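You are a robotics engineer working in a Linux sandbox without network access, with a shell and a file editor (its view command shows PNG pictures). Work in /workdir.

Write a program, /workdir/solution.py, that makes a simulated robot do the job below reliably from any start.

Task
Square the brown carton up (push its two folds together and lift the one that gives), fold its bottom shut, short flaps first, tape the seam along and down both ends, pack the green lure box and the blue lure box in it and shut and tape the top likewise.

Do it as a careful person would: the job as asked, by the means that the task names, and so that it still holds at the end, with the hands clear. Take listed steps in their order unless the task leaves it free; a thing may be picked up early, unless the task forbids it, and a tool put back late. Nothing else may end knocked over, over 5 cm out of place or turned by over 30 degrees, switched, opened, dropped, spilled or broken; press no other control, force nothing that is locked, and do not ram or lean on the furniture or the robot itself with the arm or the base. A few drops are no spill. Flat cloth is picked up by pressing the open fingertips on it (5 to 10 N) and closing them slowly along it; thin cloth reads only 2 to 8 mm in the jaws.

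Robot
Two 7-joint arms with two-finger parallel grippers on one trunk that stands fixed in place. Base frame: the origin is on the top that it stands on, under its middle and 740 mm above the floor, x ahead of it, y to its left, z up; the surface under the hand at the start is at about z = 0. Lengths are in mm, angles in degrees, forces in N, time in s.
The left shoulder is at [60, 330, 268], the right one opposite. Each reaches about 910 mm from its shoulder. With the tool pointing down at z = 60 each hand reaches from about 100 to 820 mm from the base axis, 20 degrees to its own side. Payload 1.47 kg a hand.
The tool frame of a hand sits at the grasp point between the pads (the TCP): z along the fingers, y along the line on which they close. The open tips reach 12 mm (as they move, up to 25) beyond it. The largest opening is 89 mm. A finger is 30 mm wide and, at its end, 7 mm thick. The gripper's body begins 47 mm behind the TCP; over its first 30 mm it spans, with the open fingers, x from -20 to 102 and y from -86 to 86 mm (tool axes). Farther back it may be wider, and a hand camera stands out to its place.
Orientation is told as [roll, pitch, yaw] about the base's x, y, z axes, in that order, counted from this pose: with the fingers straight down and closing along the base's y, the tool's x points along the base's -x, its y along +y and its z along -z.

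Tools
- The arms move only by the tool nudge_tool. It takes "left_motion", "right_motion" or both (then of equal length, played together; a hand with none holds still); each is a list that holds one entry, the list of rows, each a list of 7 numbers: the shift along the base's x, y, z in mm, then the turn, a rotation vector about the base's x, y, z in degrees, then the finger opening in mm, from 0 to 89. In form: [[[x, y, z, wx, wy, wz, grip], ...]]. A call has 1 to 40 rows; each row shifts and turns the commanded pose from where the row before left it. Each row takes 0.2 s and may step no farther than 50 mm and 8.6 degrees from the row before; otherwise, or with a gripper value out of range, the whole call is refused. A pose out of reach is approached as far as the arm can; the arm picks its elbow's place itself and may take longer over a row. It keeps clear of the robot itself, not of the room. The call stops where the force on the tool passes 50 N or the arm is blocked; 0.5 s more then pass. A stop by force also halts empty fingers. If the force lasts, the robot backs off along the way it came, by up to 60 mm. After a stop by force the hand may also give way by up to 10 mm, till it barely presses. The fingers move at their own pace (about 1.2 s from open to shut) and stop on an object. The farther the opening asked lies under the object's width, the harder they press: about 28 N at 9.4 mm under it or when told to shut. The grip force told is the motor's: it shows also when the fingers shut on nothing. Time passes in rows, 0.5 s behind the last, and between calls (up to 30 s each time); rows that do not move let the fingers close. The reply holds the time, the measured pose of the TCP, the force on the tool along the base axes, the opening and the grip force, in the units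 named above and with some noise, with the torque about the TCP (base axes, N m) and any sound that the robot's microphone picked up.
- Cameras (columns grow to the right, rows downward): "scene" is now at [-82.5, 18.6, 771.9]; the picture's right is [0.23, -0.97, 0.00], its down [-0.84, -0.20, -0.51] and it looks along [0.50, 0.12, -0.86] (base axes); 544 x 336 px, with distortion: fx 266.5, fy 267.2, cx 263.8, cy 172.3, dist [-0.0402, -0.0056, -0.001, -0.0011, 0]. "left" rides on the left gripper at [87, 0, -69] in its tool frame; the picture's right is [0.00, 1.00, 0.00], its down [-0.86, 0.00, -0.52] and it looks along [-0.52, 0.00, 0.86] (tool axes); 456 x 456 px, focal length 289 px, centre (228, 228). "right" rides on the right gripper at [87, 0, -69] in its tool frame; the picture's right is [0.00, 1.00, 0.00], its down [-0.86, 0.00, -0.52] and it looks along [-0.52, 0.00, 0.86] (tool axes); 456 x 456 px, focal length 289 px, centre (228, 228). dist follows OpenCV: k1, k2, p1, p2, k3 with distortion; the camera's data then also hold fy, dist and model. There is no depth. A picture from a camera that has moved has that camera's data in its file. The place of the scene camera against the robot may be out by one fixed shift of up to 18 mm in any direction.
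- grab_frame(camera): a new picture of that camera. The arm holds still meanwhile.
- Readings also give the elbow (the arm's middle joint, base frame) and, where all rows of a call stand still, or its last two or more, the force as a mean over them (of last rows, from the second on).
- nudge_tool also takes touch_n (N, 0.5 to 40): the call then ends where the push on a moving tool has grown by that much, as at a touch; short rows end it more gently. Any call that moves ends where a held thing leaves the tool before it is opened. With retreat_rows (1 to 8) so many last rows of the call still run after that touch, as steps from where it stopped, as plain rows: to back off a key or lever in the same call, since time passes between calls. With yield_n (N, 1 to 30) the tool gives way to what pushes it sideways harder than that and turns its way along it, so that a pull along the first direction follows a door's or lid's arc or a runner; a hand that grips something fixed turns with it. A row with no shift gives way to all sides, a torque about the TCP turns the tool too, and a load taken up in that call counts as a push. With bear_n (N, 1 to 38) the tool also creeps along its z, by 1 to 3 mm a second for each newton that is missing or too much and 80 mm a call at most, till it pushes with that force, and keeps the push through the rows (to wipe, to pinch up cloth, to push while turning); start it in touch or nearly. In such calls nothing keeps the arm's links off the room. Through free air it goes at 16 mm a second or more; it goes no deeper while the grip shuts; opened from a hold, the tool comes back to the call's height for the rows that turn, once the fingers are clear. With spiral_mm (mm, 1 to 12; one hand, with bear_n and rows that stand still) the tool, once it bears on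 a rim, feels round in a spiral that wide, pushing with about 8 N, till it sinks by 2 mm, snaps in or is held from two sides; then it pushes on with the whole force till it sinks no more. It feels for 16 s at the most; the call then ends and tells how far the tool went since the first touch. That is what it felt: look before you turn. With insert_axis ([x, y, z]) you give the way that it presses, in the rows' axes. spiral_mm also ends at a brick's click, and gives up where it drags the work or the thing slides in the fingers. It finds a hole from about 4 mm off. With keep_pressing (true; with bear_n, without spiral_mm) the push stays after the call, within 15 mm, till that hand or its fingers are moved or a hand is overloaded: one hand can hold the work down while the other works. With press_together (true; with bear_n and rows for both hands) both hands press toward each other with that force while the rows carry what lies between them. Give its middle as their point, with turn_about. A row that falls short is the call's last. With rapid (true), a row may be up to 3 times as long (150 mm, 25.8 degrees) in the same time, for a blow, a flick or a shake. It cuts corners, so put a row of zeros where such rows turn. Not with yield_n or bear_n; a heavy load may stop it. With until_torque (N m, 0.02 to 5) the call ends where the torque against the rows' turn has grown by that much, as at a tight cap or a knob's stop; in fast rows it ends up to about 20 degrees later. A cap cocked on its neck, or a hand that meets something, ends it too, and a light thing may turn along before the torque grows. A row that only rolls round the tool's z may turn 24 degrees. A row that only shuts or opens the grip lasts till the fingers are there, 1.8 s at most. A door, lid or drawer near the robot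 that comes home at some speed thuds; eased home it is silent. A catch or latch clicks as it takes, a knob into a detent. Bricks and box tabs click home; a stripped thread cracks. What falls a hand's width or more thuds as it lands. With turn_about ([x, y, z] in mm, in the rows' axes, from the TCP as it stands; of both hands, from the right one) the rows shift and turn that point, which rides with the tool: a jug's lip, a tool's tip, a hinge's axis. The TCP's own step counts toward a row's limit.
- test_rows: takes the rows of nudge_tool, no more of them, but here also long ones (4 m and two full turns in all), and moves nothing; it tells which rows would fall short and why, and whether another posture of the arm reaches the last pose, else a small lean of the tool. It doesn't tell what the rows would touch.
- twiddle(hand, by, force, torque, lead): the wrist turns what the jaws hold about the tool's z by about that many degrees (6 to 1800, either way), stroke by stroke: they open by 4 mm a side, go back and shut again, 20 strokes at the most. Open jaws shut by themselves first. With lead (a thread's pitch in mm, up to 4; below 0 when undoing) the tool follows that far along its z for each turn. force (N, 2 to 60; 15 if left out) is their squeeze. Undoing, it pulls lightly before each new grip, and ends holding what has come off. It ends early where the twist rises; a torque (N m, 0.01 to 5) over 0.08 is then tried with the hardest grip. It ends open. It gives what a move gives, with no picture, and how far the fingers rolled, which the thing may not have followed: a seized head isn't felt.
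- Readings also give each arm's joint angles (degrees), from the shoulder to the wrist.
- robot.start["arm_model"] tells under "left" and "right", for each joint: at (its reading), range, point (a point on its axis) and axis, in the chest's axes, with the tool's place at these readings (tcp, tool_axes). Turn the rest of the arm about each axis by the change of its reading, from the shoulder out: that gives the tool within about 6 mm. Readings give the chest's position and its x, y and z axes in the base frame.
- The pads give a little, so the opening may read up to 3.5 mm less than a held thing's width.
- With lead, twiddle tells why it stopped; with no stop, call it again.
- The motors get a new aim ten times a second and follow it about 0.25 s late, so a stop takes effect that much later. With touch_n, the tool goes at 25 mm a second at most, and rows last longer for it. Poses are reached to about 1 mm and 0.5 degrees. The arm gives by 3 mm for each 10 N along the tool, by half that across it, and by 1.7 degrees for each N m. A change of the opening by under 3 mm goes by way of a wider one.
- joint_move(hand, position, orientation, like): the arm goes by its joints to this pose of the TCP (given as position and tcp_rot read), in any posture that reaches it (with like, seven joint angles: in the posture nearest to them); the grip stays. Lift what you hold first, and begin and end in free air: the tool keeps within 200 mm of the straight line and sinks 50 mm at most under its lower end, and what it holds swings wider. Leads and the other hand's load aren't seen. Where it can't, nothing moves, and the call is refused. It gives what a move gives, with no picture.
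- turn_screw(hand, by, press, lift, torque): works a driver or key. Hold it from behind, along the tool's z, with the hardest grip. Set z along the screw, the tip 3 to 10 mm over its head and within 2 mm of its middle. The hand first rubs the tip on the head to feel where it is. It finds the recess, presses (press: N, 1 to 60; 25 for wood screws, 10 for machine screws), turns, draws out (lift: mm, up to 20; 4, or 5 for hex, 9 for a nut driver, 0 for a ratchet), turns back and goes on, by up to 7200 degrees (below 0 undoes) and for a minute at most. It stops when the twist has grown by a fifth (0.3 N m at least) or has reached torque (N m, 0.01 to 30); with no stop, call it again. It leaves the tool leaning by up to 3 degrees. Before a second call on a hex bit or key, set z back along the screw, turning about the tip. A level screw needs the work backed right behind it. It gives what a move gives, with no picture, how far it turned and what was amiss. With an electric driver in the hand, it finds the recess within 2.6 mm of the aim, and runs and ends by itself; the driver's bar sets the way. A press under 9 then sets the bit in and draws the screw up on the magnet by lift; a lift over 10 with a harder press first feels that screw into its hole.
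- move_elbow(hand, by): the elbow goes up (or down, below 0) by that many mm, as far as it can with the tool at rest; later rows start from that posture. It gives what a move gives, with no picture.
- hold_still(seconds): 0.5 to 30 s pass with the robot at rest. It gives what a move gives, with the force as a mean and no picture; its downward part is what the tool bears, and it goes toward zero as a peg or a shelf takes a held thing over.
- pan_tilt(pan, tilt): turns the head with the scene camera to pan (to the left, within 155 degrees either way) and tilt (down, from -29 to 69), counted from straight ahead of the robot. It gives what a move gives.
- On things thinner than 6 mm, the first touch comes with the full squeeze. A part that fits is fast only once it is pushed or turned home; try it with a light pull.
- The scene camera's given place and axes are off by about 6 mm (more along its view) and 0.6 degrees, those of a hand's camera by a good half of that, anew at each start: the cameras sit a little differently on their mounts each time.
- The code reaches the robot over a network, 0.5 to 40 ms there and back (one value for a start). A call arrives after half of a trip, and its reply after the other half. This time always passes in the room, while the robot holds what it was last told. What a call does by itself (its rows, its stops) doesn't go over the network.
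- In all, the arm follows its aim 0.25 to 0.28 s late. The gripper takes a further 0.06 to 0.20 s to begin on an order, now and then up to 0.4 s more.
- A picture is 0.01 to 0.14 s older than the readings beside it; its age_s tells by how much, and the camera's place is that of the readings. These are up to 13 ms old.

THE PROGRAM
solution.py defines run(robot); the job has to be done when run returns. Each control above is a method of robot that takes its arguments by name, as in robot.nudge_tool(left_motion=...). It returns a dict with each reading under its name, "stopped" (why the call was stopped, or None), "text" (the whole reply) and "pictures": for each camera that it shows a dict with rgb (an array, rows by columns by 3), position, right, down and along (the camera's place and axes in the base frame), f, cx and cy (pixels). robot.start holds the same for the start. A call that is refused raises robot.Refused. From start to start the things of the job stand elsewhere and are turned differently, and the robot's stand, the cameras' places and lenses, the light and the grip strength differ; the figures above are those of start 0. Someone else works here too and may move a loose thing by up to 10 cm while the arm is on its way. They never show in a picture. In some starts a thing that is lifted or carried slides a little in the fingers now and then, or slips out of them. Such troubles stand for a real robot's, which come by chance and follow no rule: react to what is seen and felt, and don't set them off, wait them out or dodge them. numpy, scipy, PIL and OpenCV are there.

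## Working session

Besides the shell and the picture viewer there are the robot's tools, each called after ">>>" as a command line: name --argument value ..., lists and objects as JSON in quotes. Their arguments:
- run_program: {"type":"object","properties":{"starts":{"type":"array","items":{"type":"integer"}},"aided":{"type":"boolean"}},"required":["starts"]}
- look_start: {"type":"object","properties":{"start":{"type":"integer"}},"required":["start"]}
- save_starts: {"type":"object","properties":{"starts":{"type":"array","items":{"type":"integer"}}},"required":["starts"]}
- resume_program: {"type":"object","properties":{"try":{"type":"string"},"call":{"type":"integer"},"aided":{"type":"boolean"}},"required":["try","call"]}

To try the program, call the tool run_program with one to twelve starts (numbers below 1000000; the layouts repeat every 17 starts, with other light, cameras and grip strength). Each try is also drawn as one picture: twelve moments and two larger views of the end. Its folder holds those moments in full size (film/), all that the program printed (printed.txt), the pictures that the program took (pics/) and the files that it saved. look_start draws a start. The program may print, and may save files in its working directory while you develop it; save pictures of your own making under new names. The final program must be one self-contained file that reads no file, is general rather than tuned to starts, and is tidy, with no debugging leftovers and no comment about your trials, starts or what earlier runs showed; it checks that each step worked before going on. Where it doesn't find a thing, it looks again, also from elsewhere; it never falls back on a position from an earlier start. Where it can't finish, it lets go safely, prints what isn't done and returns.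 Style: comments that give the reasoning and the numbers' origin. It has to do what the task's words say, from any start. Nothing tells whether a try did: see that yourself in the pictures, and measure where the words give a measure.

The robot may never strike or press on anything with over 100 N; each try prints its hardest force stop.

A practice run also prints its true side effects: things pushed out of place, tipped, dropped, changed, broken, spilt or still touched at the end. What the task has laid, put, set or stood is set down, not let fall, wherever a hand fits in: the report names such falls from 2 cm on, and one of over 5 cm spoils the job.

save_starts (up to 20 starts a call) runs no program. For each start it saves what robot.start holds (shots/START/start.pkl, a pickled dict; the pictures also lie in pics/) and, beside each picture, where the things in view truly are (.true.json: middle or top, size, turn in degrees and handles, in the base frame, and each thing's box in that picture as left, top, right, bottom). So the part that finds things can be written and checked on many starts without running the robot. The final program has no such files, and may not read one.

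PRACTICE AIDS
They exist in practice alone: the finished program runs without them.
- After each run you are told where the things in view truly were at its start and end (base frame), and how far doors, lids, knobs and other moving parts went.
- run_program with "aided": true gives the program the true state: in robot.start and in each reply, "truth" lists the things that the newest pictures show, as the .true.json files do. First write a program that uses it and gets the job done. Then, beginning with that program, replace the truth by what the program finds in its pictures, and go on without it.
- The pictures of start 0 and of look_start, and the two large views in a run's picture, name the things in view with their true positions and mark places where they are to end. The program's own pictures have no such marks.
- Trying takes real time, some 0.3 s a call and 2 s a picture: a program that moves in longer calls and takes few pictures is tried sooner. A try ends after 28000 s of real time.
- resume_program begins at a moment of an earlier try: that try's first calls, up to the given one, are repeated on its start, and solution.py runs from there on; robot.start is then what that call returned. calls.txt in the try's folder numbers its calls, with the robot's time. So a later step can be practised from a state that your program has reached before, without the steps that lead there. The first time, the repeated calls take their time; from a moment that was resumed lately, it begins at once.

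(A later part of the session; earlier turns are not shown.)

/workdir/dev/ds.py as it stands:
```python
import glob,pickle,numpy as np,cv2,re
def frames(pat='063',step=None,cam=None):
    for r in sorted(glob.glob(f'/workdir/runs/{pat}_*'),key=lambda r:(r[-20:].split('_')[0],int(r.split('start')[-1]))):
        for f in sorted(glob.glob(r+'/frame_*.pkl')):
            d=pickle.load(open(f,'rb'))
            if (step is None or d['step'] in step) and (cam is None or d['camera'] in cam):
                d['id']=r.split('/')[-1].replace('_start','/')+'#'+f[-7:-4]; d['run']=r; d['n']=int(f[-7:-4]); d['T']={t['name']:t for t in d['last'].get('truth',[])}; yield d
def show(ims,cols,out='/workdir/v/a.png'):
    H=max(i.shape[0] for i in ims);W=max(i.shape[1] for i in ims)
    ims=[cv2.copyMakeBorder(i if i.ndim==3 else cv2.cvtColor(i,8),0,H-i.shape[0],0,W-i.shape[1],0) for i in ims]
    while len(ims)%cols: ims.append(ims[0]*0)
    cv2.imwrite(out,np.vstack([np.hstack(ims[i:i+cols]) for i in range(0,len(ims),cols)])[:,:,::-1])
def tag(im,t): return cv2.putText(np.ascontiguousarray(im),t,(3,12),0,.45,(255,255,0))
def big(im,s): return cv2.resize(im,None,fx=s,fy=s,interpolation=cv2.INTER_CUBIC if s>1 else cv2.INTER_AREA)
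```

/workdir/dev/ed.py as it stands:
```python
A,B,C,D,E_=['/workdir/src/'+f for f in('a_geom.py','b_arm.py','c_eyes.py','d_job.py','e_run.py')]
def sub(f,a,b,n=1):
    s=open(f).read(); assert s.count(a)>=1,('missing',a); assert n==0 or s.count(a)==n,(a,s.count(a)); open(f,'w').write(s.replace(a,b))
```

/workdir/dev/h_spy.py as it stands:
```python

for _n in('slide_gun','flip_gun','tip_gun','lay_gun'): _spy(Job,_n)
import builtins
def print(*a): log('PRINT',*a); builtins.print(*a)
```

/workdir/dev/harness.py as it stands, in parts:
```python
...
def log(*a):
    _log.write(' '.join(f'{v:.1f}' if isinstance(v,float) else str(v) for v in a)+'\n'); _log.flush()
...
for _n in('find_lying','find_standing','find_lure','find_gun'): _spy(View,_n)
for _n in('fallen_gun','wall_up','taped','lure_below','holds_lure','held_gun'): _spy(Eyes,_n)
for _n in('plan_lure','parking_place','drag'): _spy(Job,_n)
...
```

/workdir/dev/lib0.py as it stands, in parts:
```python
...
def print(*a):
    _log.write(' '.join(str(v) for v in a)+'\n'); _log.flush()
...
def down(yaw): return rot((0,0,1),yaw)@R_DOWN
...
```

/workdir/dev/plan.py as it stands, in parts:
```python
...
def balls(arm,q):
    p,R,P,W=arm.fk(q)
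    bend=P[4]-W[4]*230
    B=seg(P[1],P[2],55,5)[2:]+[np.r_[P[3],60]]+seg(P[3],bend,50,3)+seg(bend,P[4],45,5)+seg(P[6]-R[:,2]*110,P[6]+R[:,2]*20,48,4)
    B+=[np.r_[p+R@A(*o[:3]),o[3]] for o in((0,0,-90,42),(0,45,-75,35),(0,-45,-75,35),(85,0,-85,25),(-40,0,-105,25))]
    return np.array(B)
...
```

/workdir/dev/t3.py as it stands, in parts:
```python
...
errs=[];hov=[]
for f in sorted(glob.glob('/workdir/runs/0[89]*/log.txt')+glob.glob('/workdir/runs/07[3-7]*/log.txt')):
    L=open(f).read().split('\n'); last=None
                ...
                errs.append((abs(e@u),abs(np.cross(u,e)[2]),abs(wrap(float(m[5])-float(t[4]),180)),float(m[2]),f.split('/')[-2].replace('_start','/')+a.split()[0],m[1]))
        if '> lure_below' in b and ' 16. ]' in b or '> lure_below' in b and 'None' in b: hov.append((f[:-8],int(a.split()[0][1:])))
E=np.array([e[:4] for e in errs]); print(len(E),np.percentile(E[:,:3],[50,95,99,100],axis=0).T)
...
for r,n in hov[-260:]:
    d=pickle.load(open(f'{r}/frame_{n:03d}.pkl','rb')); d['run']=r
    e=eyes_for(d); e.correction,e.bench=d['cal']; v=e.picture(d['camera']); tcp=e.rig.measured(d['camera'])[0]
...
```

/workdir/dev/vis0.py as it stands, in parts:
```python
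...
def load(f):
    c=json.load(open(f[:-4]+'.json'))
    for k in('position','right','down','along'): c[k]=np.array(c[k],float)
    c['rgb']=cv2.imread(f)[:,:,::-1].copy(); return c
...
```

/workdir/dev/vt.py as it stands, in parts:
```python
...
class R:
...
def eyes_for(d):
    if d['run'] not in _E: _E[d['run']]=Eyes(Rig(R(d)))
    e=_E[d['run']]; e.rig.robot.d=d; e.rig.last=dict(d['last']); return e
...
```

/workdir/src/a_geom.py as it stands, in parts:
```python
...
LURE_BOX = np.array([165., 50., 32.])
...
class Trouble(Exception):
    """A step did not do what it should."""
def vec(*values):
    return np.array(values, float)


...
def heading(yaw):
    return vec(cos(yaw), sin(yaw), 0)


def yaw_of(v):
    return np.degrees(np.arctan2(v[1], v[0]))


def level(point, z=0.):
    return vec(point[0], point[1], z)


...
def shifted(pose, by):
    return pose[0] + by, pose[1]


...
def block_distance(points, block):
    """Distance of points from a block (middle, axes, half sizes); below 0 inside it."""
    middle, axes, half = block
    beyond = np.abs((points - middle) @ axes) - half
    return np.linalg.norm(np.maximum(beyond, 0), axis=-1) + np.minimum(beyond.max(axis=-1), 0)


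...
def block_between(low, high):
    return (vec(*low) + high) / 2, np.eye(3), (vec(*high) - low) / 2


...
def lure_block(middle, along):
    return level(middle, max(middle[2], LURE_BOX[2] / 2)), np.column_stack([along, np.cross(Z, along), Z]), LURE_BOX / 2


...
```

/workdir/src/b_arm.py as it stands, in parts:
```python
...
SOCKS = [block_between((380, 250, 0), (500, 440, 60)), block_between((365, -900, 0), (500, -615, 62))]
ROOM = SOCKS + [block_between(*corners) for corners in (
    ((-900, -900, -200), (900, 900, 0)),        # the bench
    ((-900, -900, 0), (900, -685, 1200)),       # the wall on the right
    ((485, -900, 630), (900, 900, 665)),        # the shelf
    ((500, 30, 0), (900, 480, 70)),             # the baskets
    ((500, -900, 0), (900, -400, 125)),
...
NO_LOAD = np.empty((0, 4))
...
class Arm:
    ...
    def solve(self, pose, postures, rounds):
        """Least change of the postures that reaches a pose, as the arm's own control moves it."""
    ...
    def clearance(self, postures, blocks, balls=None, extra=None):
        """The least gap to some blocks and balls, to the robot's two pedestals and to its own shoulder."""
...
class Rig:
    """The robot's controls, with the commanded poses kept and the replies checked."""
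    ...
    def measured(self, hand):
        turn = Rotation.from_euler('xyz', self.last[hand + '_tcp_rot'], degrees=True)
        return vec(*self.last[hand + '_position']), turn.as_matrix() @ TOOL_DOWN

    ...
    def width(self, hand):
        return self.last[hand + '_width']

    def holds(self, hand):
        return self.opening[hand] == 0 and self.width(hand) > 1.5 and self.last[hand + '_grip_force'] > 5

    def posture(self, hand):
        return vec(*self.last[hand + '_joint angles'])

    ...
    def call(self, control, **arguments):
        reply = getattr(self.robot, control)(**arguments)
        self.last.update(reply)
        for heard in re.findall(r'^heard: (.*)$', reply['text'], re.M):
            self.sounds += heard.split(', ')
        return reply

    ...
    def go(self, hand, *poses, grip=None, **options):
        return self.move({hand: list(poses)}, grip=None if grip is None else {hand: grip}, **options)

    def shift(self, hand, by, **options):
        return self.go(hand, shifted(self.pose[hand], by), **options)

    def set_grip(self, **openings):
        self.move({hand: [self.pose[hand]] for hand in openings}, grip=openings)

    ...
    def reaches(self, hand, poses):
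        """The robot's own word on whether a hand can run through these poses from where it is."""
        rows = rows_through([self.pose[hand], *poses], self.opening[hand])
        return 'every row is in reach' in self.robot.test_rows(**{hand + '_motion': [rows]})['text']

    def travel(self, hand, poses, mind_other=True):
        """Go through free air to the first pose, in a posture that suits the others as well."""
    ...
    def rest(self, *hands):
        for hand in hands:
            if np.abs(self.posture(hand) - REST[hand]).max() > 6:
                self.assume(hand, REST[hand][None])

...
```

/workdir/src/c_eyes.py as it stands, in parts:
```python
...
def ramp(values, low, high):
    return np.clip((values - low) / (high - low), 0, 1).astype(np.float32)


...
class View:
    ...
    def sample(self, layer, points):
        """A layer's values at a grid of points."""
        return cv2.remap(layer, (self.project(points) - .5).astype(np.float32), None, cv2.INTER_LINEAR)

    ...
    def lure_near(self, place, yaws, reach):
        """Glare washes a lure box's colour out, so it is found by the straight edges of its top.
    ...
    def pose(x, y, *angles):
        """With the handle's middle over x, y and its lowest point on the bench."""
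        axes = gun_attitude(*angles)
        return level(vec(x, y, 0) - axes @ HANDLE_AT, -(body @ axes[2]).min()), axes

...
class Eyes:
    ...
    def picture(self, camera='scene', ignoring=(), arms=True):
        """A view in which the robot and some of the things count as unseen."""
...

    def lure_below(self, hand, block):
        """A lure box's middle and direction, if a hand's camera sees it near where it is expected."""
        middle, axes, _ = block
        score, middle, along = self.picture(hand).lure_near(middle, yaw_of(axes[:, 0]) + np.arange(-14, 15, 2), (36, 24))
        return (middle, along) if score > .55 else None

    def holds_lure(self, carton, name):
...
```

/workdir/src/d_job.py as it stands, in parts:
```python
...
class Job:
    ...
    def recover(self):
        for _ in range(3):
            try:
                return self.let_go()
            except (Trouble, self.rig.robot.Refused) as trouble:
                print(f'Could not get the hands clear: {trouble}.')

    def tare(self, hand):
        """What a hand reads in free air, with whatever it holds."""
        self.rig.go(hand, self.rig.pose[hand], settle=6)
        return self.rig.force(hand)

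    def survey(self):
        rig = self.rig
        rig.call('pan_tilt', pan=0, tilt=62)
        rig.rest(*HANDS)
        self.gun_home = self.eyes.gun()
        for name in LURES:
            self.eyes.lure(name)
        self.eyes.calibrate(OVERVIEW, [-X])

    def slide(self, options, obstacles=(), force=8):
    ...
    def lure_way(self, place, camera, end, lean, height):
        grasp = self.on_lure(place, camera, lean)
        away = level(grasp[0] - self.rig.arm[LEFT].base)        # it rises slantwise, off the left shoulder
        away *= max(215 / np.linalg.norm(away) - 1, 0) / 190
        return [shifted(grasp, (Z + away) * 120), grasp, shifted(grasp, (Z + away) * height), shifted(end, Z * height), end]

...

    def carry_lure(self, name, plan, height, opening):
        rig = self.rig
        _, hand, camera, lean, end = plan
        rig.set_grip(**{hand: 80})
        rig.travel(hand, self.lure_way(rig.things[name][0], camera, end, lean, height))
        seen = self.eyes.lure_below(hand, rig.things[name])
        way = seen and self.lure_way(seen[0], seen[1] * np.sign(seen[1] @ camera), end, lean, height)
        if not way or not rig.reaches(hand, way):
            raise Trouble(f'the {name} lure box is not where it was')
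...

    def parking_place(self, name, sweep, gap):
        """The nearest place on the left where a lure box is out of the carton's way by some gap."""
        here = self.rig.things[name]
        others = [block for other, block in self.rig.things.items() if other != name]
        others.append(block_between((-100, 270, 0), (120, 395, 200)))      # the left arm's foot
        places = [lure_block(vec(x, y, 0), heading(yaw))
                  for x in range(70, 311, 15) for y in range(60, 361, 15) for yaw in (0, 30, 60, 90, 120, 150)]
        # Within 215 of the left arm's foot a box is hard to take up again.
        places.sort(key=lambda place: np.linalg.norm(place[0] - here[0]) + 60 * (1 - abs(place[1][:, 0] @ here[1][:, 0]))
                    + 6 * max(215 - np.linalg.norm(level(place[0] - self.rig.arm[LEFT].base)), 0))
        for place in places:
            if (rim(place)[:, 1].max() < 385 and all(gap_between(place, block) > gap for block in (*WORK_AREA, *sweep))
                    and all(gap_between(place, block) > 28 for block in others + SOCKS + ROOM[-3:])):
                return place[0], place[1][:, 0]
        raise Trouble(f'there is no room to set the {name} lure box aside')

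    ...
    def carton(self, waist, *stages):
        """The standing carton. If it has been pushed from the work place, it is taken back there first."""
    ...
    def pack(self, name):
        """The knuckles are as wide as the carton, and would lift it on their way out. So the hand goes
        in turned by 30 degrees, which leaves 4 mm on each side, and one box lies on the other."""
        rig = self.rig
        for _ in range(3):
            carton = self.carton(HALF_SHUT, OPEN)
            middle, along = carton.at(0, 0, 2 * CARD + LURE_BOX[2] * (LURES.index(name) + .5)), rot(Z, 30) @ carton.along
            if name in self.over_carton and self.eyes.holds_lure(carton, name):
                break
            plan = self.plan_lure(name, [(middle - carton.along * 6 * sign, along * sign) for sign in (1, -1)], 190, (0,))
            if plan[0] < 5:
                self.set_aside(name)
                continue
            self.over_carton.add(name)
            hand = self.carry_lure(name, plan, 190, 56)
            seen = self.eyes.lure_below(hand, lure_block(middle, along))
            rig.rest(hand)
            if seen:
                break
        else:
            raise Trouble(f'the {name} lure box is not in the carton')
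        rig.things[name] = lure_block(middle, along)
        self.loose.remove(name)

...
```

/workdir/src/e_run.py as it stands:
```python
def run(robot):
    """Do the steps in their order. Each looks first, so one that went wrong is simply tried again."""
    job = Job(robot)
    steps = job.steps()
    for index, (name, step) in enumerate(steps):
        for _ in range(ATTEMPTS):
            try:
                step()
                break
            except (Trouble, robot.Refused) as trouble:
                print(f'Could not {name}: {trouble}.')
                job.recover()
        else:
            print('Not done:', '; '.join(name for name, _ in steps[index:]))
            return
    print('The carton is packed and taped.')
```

```bash
cd /workdir/dev; cat > t5.py <<'EOF'
from vt import *
hov=[]
for f in sorted(glob.glob('/workdir/runs/0[89]*/log.txt')+glob.glob('/workdir/runs/07[3-7]*/log.txt')):
    L=open(f).read().split('\n')
    for a,b in zip(L,L[1:]):
        if '> lure_below' in b and ' 16. ]' in b: hov.append((f[:-8],int(a.split()[0][1:])))
rs=np.random.RandomState(0); out={}
for r,n in hov[-200:]:
    d=pickle.load(open(f'{r}/frame_{n:03d}.pkl','rb')); d['run']=r
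    e=eyes_for(d); e.correction,e.bench=d['cal']; v=e.picture(d['camera']); tcp=e.rig.measured(d['camera'])[0]
    ts=[t for t in d['last'].get('truth',[]) if 'lure' in t['name']]
    if not ts: continue
    t=min(ts,key=lambda t:np.linalg.norm(vec(*t['centre'])-tcp)); u=heading(t['yaw'])
    off=u*rs.uniform(-35,35)+np.cross(Z,u)*rs.uniform(-30,30)
    for reach in((36,24),(50,36),(80,40)):
        s,m,a=v.lure_near(vec(*t['centre'])+off,t['yaw']+np.arange(-14,15,2),reach)
        out.setdefault(reach,[]).append((round(float(s),2),r.split('/')[-1].replace('_start','/')+f'#{n}',int((m-t['centre'])@u),int(np.cross(u,m-t['centre'])[2])))
for k,o in out.items():
    print(k,len(o),'low',sum(x[0]<.55 for x in o),'wrong',[x for x in o if x[0]>=.55 and (abs(x[2])>9 or abs(x[3])>7)])
EOF
time python3 t5.py
```

```text
(36, 24) 200 low 2 wrong [(0.73, '080/75#19', -25, -4), (0.78, '082/75#19', -25, -4), (0.9, '084/94#294', -1, 8), (0.76, '084/94#310', 5, -8), (0.81, '084/94#325', 4, -8), (0.64, '085/85#19', -3, -8), (0.86, '088/119#36', 11, 3), (0.88, '088/119#310', 10, 0), (0.84, '091/101#65', 11, 2), (0.71, '091/101#81', -39, 2)]
(50, 36) 200 low 0 wrong [(0.73, '080/75#19', -27, -3), (0.78, '082/75#19', -25, -4), (0.9, '084/94#294', -1, 8), (0.76, '084/94#310', 5, -8), (0.81, '084/94#325', 4, -8), (0.93, '088/119#36', 11, 0), (0.88, '088/119#310', 10, 0), (0.79, '091/101#65', 11, 0)]
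(80, 40) 200 low 0 wrong [(0.73, '080/75#19', -27, -3), (0.78, '082/75#19', -25, -4), (0.9, '084/94#294', -1, 8), (0.76, '084/94#310', 5, -8), (0.81, '084/94#325', 4, -8), (0.93, '088/119#36', 11, 0), (0.88, '088/119#310', 10, 0), (0.79, '091/101#65', 11, 0)]
real	0m9.183s
user	0m9.284s
sys	0m0.088s
```

```bash
cd /workdir/runs; echo "lure slips:"; grep -l -E "TROUBLE.*(left hand|right hand).*(held thing left|slipped out).*(pack|make_room|place_flat|set_aside)" */log.txt | wc -l;  grep -h -c -E "TROUBLE.*(held thing left|slipped out).*(pack|make_room|place_flat|set_aside)" */log.txt | paste -sd+ | bc; echo "gun slips:"; grep -h -c -E "TROUBLE.*(held thing left|slipped out).*(tape)" */log.txt | paste -sd+ | bc; ls -d 0[6-9]* | wc -l; grep -o -E "(green|blue)@\[[-0-9,]*\]y-?[0-9]+t(1[0-9]+|[2-9][0-9])\b" 0[5-9]*/log.txt | sort | uniq -c | head -30; cd ../dev; ./sm 087; cat ../runs/087*/printed.txt | sort | uniq -c | sort -rn | cut -c1-200 | head -30
```

```text
lure slips:
13
gun slips:
180
      1 091_start101/log.txt:blue@[302,320,168]y-96t10
      1 091_start105/log.txt:blue@[190,203,167]y114t19
      1 091_start105/log.txt:green@[194,33,166]y-160t17
      1 091_start115/log.txt:blue@[105,150,166]y-169t15
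      1 091_start115/log.txt:green@[288,160,167]y111t12
      1 091_start116/log.txt:green@[228,95,160]y-161t10
      1 091_start88/log.txt:blue@[193,218,169]y111t19
087_start112: 087_start113: 087_start114: 087_start115: 087_start116: 087_start117: 087_start118: 087_start119: 087_start120: 087_start121: 087_start122: 087_start123:      18 Could not get the hands clear: the lure box has landed on something.
     10 The carton is packed and taped.
      4 Could not pack the blue lure box: the blue lure box is not where it was.
      2 Not done: pack the blue lure box; fold the top; tape the top; put the tape gun back
      2 Could not slide the carton into place and set the head camera: the blue lure box is not where it was.
      2 Could not pack the blue lure box: the lure box has landed on something.
      1 Could not tape the bottom: stopped in row 8 (right hand): the held thing left the tool; the commanded pose is now the measured one.
      1 Could not square the carton up: stopped in row 24 (right hand): the force on the tool passed its limit at 56 N (the readings are from after the stop); the commanded pose is now the measured on
      1 Could not slide the carton into place and set the head camera: the lure box has landed on something.
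      1 Could not slide the carton into place and set the head camera: the left hand cannot reach [261. -35. 396.].
      1 Could not slide the carton into place and set the head camera: the fingers landed on something beside the blue lure box.
      1 Could not slide the carton into place and set the head camera: stopped in row 9 (right hand): the held thing left the tool; the commanded pose is now the measured one.
      1 Could not pack the blue lure box: the left hand cannot reach [309. 162. 155.].
      1 Could not pack the blue lure box: the left hand cannot reach [307. 161. 155.].
      1 Could not pack the blue lure box: the left hand cannot reach [307. 160. 155.].
      1 Could not pack the blue lure box: the left hand cannot reach [300. 162. 155.].
      1 Could not pack the blue lure box: the fingers landed on something beside the blue lure box.
      1 Could not pack the blue lure box: stopped in row 7 (right hand): the held thing left the tool; the commanded pose is now the measured one.
      1 Could not look over the bench: stopped (left hand): the force on the tool passed its limit at 50 N (the readings are from after the stop); the commanded pose is now the measured one.
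      1 Could not get the hands clear: stopped (left hand): the arm was blocked; the commanded pose is now the measured one.bash: bc: command not found
bash: bc: command not found
awk: fatal: cannot open file `087_start112/log.txt' for reading: No such file or directory
awk: fatal: cannot open file `087_start113/log.txt' for reading: No such file or directory
awk: fatal: cannot open file `087_start114/log.txt' for reading: No such file or directory
awk: fatal: cannot open file `087_start115/log.txt' for reading: No such file or directory
awk: fatal: cannot open file `087_start116/log.txt' for reading: No such file or directory
awk: fatal: cannot open file `087_start117/log.txt' for reading: No such file or directory
awk: fatal: cannot open file `087_start118/log.txt' for reading: No such file or directory
awk: fatal: cannot open file `087_start119/log.txt' for reading: No such file or directory
awk: fatal: cannot open file `087_start120/log.txt' for reading: No such file or directory
awk: fatal: cannot open file `087_start121/log.txt' for reading: No such file or directory
awk: fatal: cannot open file `087_start122/log.txt' for reading: No such file or directory
awk: fatal: cannot open file `087_start123/log.txt' for reading: No such file or directory
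```

```bash
cd /workdir/runs; grep -B1 "TROUBLE.*lure box is not where" 0[4-9]*/log.txt | grep lure_below | cut -c1-120; echo; grep -h "^TROUBLE\|^PRINT Could not fetch\|^PRINT Could not get" 07[3-9]*/log.txt 08*/log.txt | sed -E 's/[0-9]+/N/g' | cut -c1-110 | sort | uniq -c | sort -rn | head -40; ls -d 07[3-9]* 08* | wc -l
```

```text
088_start118/log.txt-   > lure_below left None

     22 TROUBLE the tape gun is not to be seen on the bench
     14 TROUBLE stopped in row N (right hand): the held thing left the tool; the commanded pose is now the measured on
     12 TROUBLE the gun is not to be seen as it should be ["('tape the bottom', lambda: self.tape(HALF_OPEN)),", 'self
     12 TROUBLE DROPPED at spot N ["('tape the bottom', lambda: self.tape(HALF_OPEN)),", "if not _DR['done']: return _
     10 TROUBLE DROPPED at spot N ["('tape the bottom', lambda: self.tape(HALF_OPEN)),", 'self.strip(carton)']
     10 TROUBLE ABORT at leg N ['self.carry_carton(carton, roll if carton.in_place() else N)', 'rig.move({hand: [at(ha
      7 TROUBLE the tape gun is not to be seen on the bench ["('tape the bottom', lambda: self.tape(HALF_OPEN)),", 'se
      7 PRINT Could not fetch the tape gun: the right hand cannot reach [ N. -N.  N.].
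      6 TROUBLE stopped in row N (right hand): the force on the tool passed its limit at N N (the readings are from af
      5 TROUBLE the tape gun is not where it was
      5 TROUBLE the lure boxes stay in the way ['fold, across = self.place_flat()', 'self.make_room([flat_block(*place
      5 TROUBLE the left hand cannot reach [ N. -N.  N.] ['fold, across = self.place_flat()', 'self.slide(LEFT, max(op
      5 TROUBLE the fingers landed on something by the tape gun
      4 TROUBLE the tape gun is not to be seen on the bench ["('tape the top', lambda: self.tape(HALF_SHUT)), ('put th
      4 TROUBLE the right hand cannot reach [ N. -N.  N.] ["('tape the bottom', lambda: self.tape(HALF_OPEN)),", 'self
      4 TROUBLE stopped in row N (left hand): the held thing left the tool; the commanded pose is now the measured one
      3 TROUBLE the tape gun is not in the fingers
      3 TROUBLE the lure box has landed on something ["('turn the carton over', self.turn_over), ('pack the green l", 
      3 TROUBLE the lure box has landed on something ["('pack the blue lure box', lambda: self.pack('blue')), ('fol", 
      3 TROUBLE the fingers landed on something beside the green lure box ["('turn the carton over', self.turn_over), 
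      3 TROUBLE take stopped in row N (right hand): the held thing left the tool; the commanded pose is now the measur
      3 PRINT Could not fetch the tape gun: the tape gun is not where it was.
      3 PRINT Could not fetch the tape gun: a pose is out of reach.
      2 TROUBLE what the right hand held has slipped out ["('tape the top', lambda: self.tape(HALF_SHUT)), ('put the t
      2 TROUBLE the tape gun has slid in the fingers ["('tape the bottom', lambda: self.tape(HALF_OPEN)),", 'self.tack
      2 TROUBLE the tape gun does not come to lie as it should ["('tape the bottom', lambda: self.tape(HALF_OPEN)),", 
      2 TROUBLE the tape gun does not come to lie as it should
      2 TROUBLE the left hand cannot reach [N. N. N.] ["('turn the carton over', self.turn_over), ('pack the green l",
      2 TROUBLE the left hand cannot reach [N. -N. N.] ["('turn the carton over', self.turn_over), ('pack the green l"
      2 TROUBLE the knob of the tape gun is not in the fingers
      2 TROUBLE the flaps are not in the fingers ['self.shear(carton, N if abs(carton.skew) < N.N else -np.sign', "rai
      2 TROUBLE the fingers landed on something beside the green lure box ['fold, across = self.place_flat()', 'self.m
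      2 PRINT Could not get the hands clear: the lure box has landed on something.
      1 TROUBLE what the right hand held has slipped out ['fold, across = self.place_flat()', 'self.make_room([flat_bl
      1 TROUBLE what the right hand held has slipped out ["('turn the carton over', self.turn_over), ('pack the green 
      1 TROUBLE what the left hand held has slipped out ['fold, across = self.place_flat()', 'self.make_room([flat_blo
      1 TROUBLE the right hand cannot reach [  N. -N.  N.] ["('tape the top', lambda: self.tape(HALF_SHUT)), ('put the
      1 TROUBLE the hands find no hold on the carton ['self.carry_carton(carton, True)', 'keep_squeeze(leg[-N])']
      1 TROUBLE the gun is not to be seen as it should be
      1 TROUBLE the fingers met nothing to slide
117
```

```bash
cd /workdir/dev; cat > /tmp/e2.py <<'EOF'
from ed import *
sub(B,'''ROOM = SOCKS + [block_between(*corners) for corners in (
    ((-900, -900, -200), (900, 900, 0)),        # the bench
    ((-900, -900, 0), (900, -685, 1200)),       # the wall on the right
    ((485, -900, 630), (900, 900, 665)),        # the shelf
''','''SHELF = block_between((485, -900, 630), (900, 900, 665))
ROOM = SOCKS + [SHELF] + [block_between(*corners) for corners in (
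    ((-900, -900, -200), (900, 900, 0)),        # the bench
    ((-900, -900, 0), (900, -685, 1200)),       # the wall on the right
''')
sub(D,'''        rig.call('pan_tilt', pan=0, tilt=62)
        rig.rest(*HANDS)
''','''        rig.call('pan_tilt', pan=0, tilt=62)
        for hand in HANDS:
            middles, radii = rig.balls(hand)
            if (block_distance(middles, SHELF) - radii).min() < 25:     # a move by the joints might raise the wrist into it
                rig.shift(hand, vec(-60, 0, -25))
        rig.rest(*HANDS)
''')
sub(C,'''    def lure_below(self, hand, block):
        """A lure box's middle and direction, if a hand's camera sees it near where it is expected."""
        middle, axes, _ = block
        score, middle, along = self.picture(hand).lure_near(middle, yaw_of(axes[:, 0]) + np.arange(-14, 15, 2), (36, 24))
        return (middle, along) if score > .55 else None
''','''    def lure_below(self, hand, block, reach):
        """A lure box's middle and direction, if a hand's camera sees it near where it is expected."""
        middle, axes, _ = block
        score, middle, along = self.picture(hand).lure_near(middle, yaw_of(axes[:, 0]) + np.arange(-14, 15, 2), reach)
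        return (middle, along) if score > .55 else None

    def lure_centred(self, hand):
        """Whether an upright hand holds a lure box within 15 mm of its middle. Then the box's end
        shows half its length away, as a step from its cold colour to the bench's warmer one."""
        view, (tcp, tool) = self.picture(hand, arms=False), self.rig.measured(hand)
        points = tcp + np.array([[(LURE_BOX[0] / 2 + x, y, 4) for y in range(-18, 19, 2)] for x in range(-16, 17)]) @ tool.T
        warmth = cv2.blur(view.sample(cv2.blur(view.tint[..., 0], (3, 3)), points), (3, 1))
        return ramp(warmth[3:] - warmth[:-3], .08, .2).mean(axis=1).max() > .5
''')
s=open(D).read()
a=s.index('    def carry_lure('); b=s.index('    def parking_place(')
s=s[:a]+'''    def grasp_lure(self, name, plan, height):
        """Look again from just above a lure box and take hold of it. Tells the way on from there."""
        rig = self.rig
        _, hand, camera, lean, end = plan
        rig.set_grip(**{hand: 80})
        rig.travel(hand, self.lure_way(rig.things[name][0], camera, end, lean, height))
        for second_try in (False, True):
            seen = self.eyes.lure_below(hand, rig.things[name], (80, 40))
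            way = seen and self.lure_way(seen[0], seen[1] * np.sign(seen[1] @ camera), end, lean, height)
            if not way or not rig.reaches(hand, way):
                raise Trouble(f'the {name} lure box is not where it was')
            rig.go(hand, shifted(way[1], Z * 45))
            if rig.go(hand, way[1], step=5, touch_n=6):
                raise Trouble(f'the fingers landed on something beside the {name} lure box')
            rig.set_grip(**{hand: 0})
            if abs(rig.width(hand) - LURE_BOX[1]) > 5:
                raise Trouble(f'the {name} lure box is not in the fingers')
            # If it has been moved along itself meanwhile, it would not fit into the carton.
            if lean or second_try or self.eyes.lure_centred(hand):
                return way
            rig.set_grip(**{hand: 80})
            rig.go(hand, way[0], step=25)

    def carry_lure(self, name, plan, height, opening):
        rig, hand = self.rig, plan[1]
        _, grasp, lifted, above, end = self.grasp_lure(name, plan, height)

        def lower(pose):
            """Tells whether it got all the way down. A box that hangs aslant touches early, and is pressed level."""
            if not (rig.go(hand, shifted(pose, Z * 25), step=5, touch_n=8) or rig.go(hand, shifted(pose, -Z * 20), step=2.5, touch_n=3)):
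                raise Trouble('the lure box found no ground')
            if 8 < rig.pose[hand][0][2] - pose[0][2] < 40:
                rig.go(hand, pose, step=2.5, touch_n=8)
            return rig.pose[hand][0][2] < pose[0][2] + 15

        def release(opening):
            self.put_back, rig.load[hand] = None, NO_LOAD
            rig.set_grip(**{hand: opening})
            rig.shift(hand, Z * max(height, 110), step=25)

        def put_back():
            if rig.holds(hand):     # it may hang askew by now, so it goes back higher than it came
                high = shifted(lifted, Z * 60)
                rig.go(hand, (level(rig.pose[hand][0], high[0][2]), rig.pose[hand][1]), high, lifted, step=30)
                lower(grasp)
                release(75)

        del rig.things[name]
        rig.load[hand], self.put_back = np.array([[x, 0, 20, 30] for x in (-60, 0, 60)]), put_back
        rig.go(hand, lifted, step=30)
        rig.go(hand, above, step=30)
        if not lower(end):
            raise Trouble('the lure box has landed on something')
        release(opening)
        return hand

'''+s[b:]
open(D,'w').write(s)
sub(D,"seen = self.eyes.lure_below(hand, lure_block(middle, along))","seen = self.eyes.lure_below(hand, lure_block(middle, along), (36, 24))")
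EOF
PYTHONPATH=. python3 /tmp/e2.py; sed -i "s/'lure_below','holds_lure'/'lure_below','lure_centred','holds_lure'/" harness.py; cat > t6.py <<'EOF'
from vt import *
for f in sorted(glob.glob('/workdir/shots/*/start.pkl'),key=lambda f:int(f.split('/')[-2])):
    d=pickle.load(open(f,'rb')); rig=Rig(R(dict(last=d))); o=[]
    for h in HANDS:
        m,r=rig.balls(h); g=(block_distance(m,SHELF)-r).min()
        q,e=rig.arm[h].solve(shifted(rig.pose[h],vec(-60,0,-25)),rig.posture(h)[None],10)
        m,r=rig.arm[h].balls(q)
        o.append(f'{h[0]}{rig.pose[h][0].round()} {g:.0f}->{(block_distance(m[0],SHELF)-r).min():.0f}/{rig.arm[h].clearance(q,ROOM)[0]:.0f}')
    print(f.split('/')[-2],*o)
EOF
python3 t6.py | head -40; ./b 0 99 0 h_spy.py
```

```text
0 l[429. 316. 275.] 62->119/119 r[ 550. -330.  275.] 47->72/72
1 l[377. 268. 327.] 68->133/119 r[ 550. -330.  216.] 106->131/46
2 l[450. 289. 238.] 89->136/136 r[380. -94. 342.] 60->125/125
3 l[384.  77. 338.] 58->123/123 r[ 420. -340.  276.] 67->125/47
4 l[586. 288. 237.] 84->110/110 r[386. -68. 309.] 68->133/133
5 l[374. 271. 319.] 74->139/111 r[386. -70. 312.] 68->132/132
6 l[450. 288. 236.] 91->137/137 r[ 443. -136.  290.] 43->99/99
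7 l[378. 101. 311.] 74->139/139 r[ 398. -236.  325.] 50->114/65
8 l[432. 166. 259.] 75->129/129 r[ 428. -176.  270.] 67->123/112
9 l[408. 218. 287.] 65->126/126 r[ 431. -167.  272.] 64->119/119
10 l[186. 710. 343.] 252->312/168 r[ 550. -331.  216.] 106->131/72
11 l[391. 248. 338.] 51->116/116 r[ 450. -109.  238.] 88->136/136
12 l[404. 226. 294.] 63->125/125 r[ 550. -330.  216.] 106->131/26
13 l[436. 308. 236.] 94->144/134 r[ 376. -110.  301.] 81->146/146
14 l[404. 227. 282.] 72->133/133 r[ 430. -170.  254.] 80->134/118
15 l[365. 143. 310.] 86->151/151 r[ 420. -194.  248.] 90->145/95
16 l[368. 280. 306.] 85->150/99 r[ 450. -107.  274.] 54->106/106
88 l[448. 116. 275.] 53->106/106 r[ 465. -387.  314.] 12->66/66
105 l[457.  71. 213.] 112->154/151 r[ 422. -356.  237.] 99->152/50
115 l[403. 227. 307.] 55->119/119 r[ 452. -100.  240.] 86->133/133
122 l[462.  32. 341.] -11->51/51 r[ 424. -325.  241.] 95->148/44
ok
```

>>> save_starts --starts '[122]'

```text
shots/122: start.pkl, pics/000_scene.true.json, pics/000_right.true.json, pics/000_left.true.json
```

```bash
cd /workdir/dev; cat > /tmp/e3.py <<'EOF'
from ed import *
sub(D,'''    def tare(self, hand):''','''    def give_up(self):
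        """What could not be taken back is set down where it is."""
        def set_down():
            for hand in filter(self.rig.holds, HANDS):
                with contextlib.suppress(Trouble):
                    self.rig.shift(hand, -Z * self.rig.pose[hand][0][2], step=5, touch_n=5)

        if self.put_back:
            self.put_back = set_down
            self.recover()

    def tare(self, hand):''')
sub(E_,'''            print('Not done:',''','''            job.give_up()
            print('Not done:',''')
EOF
PYTHONPATH=. python3 /tmp/e3.py; ./b 0 99 0 h_spy.py
```

```text
ok
```

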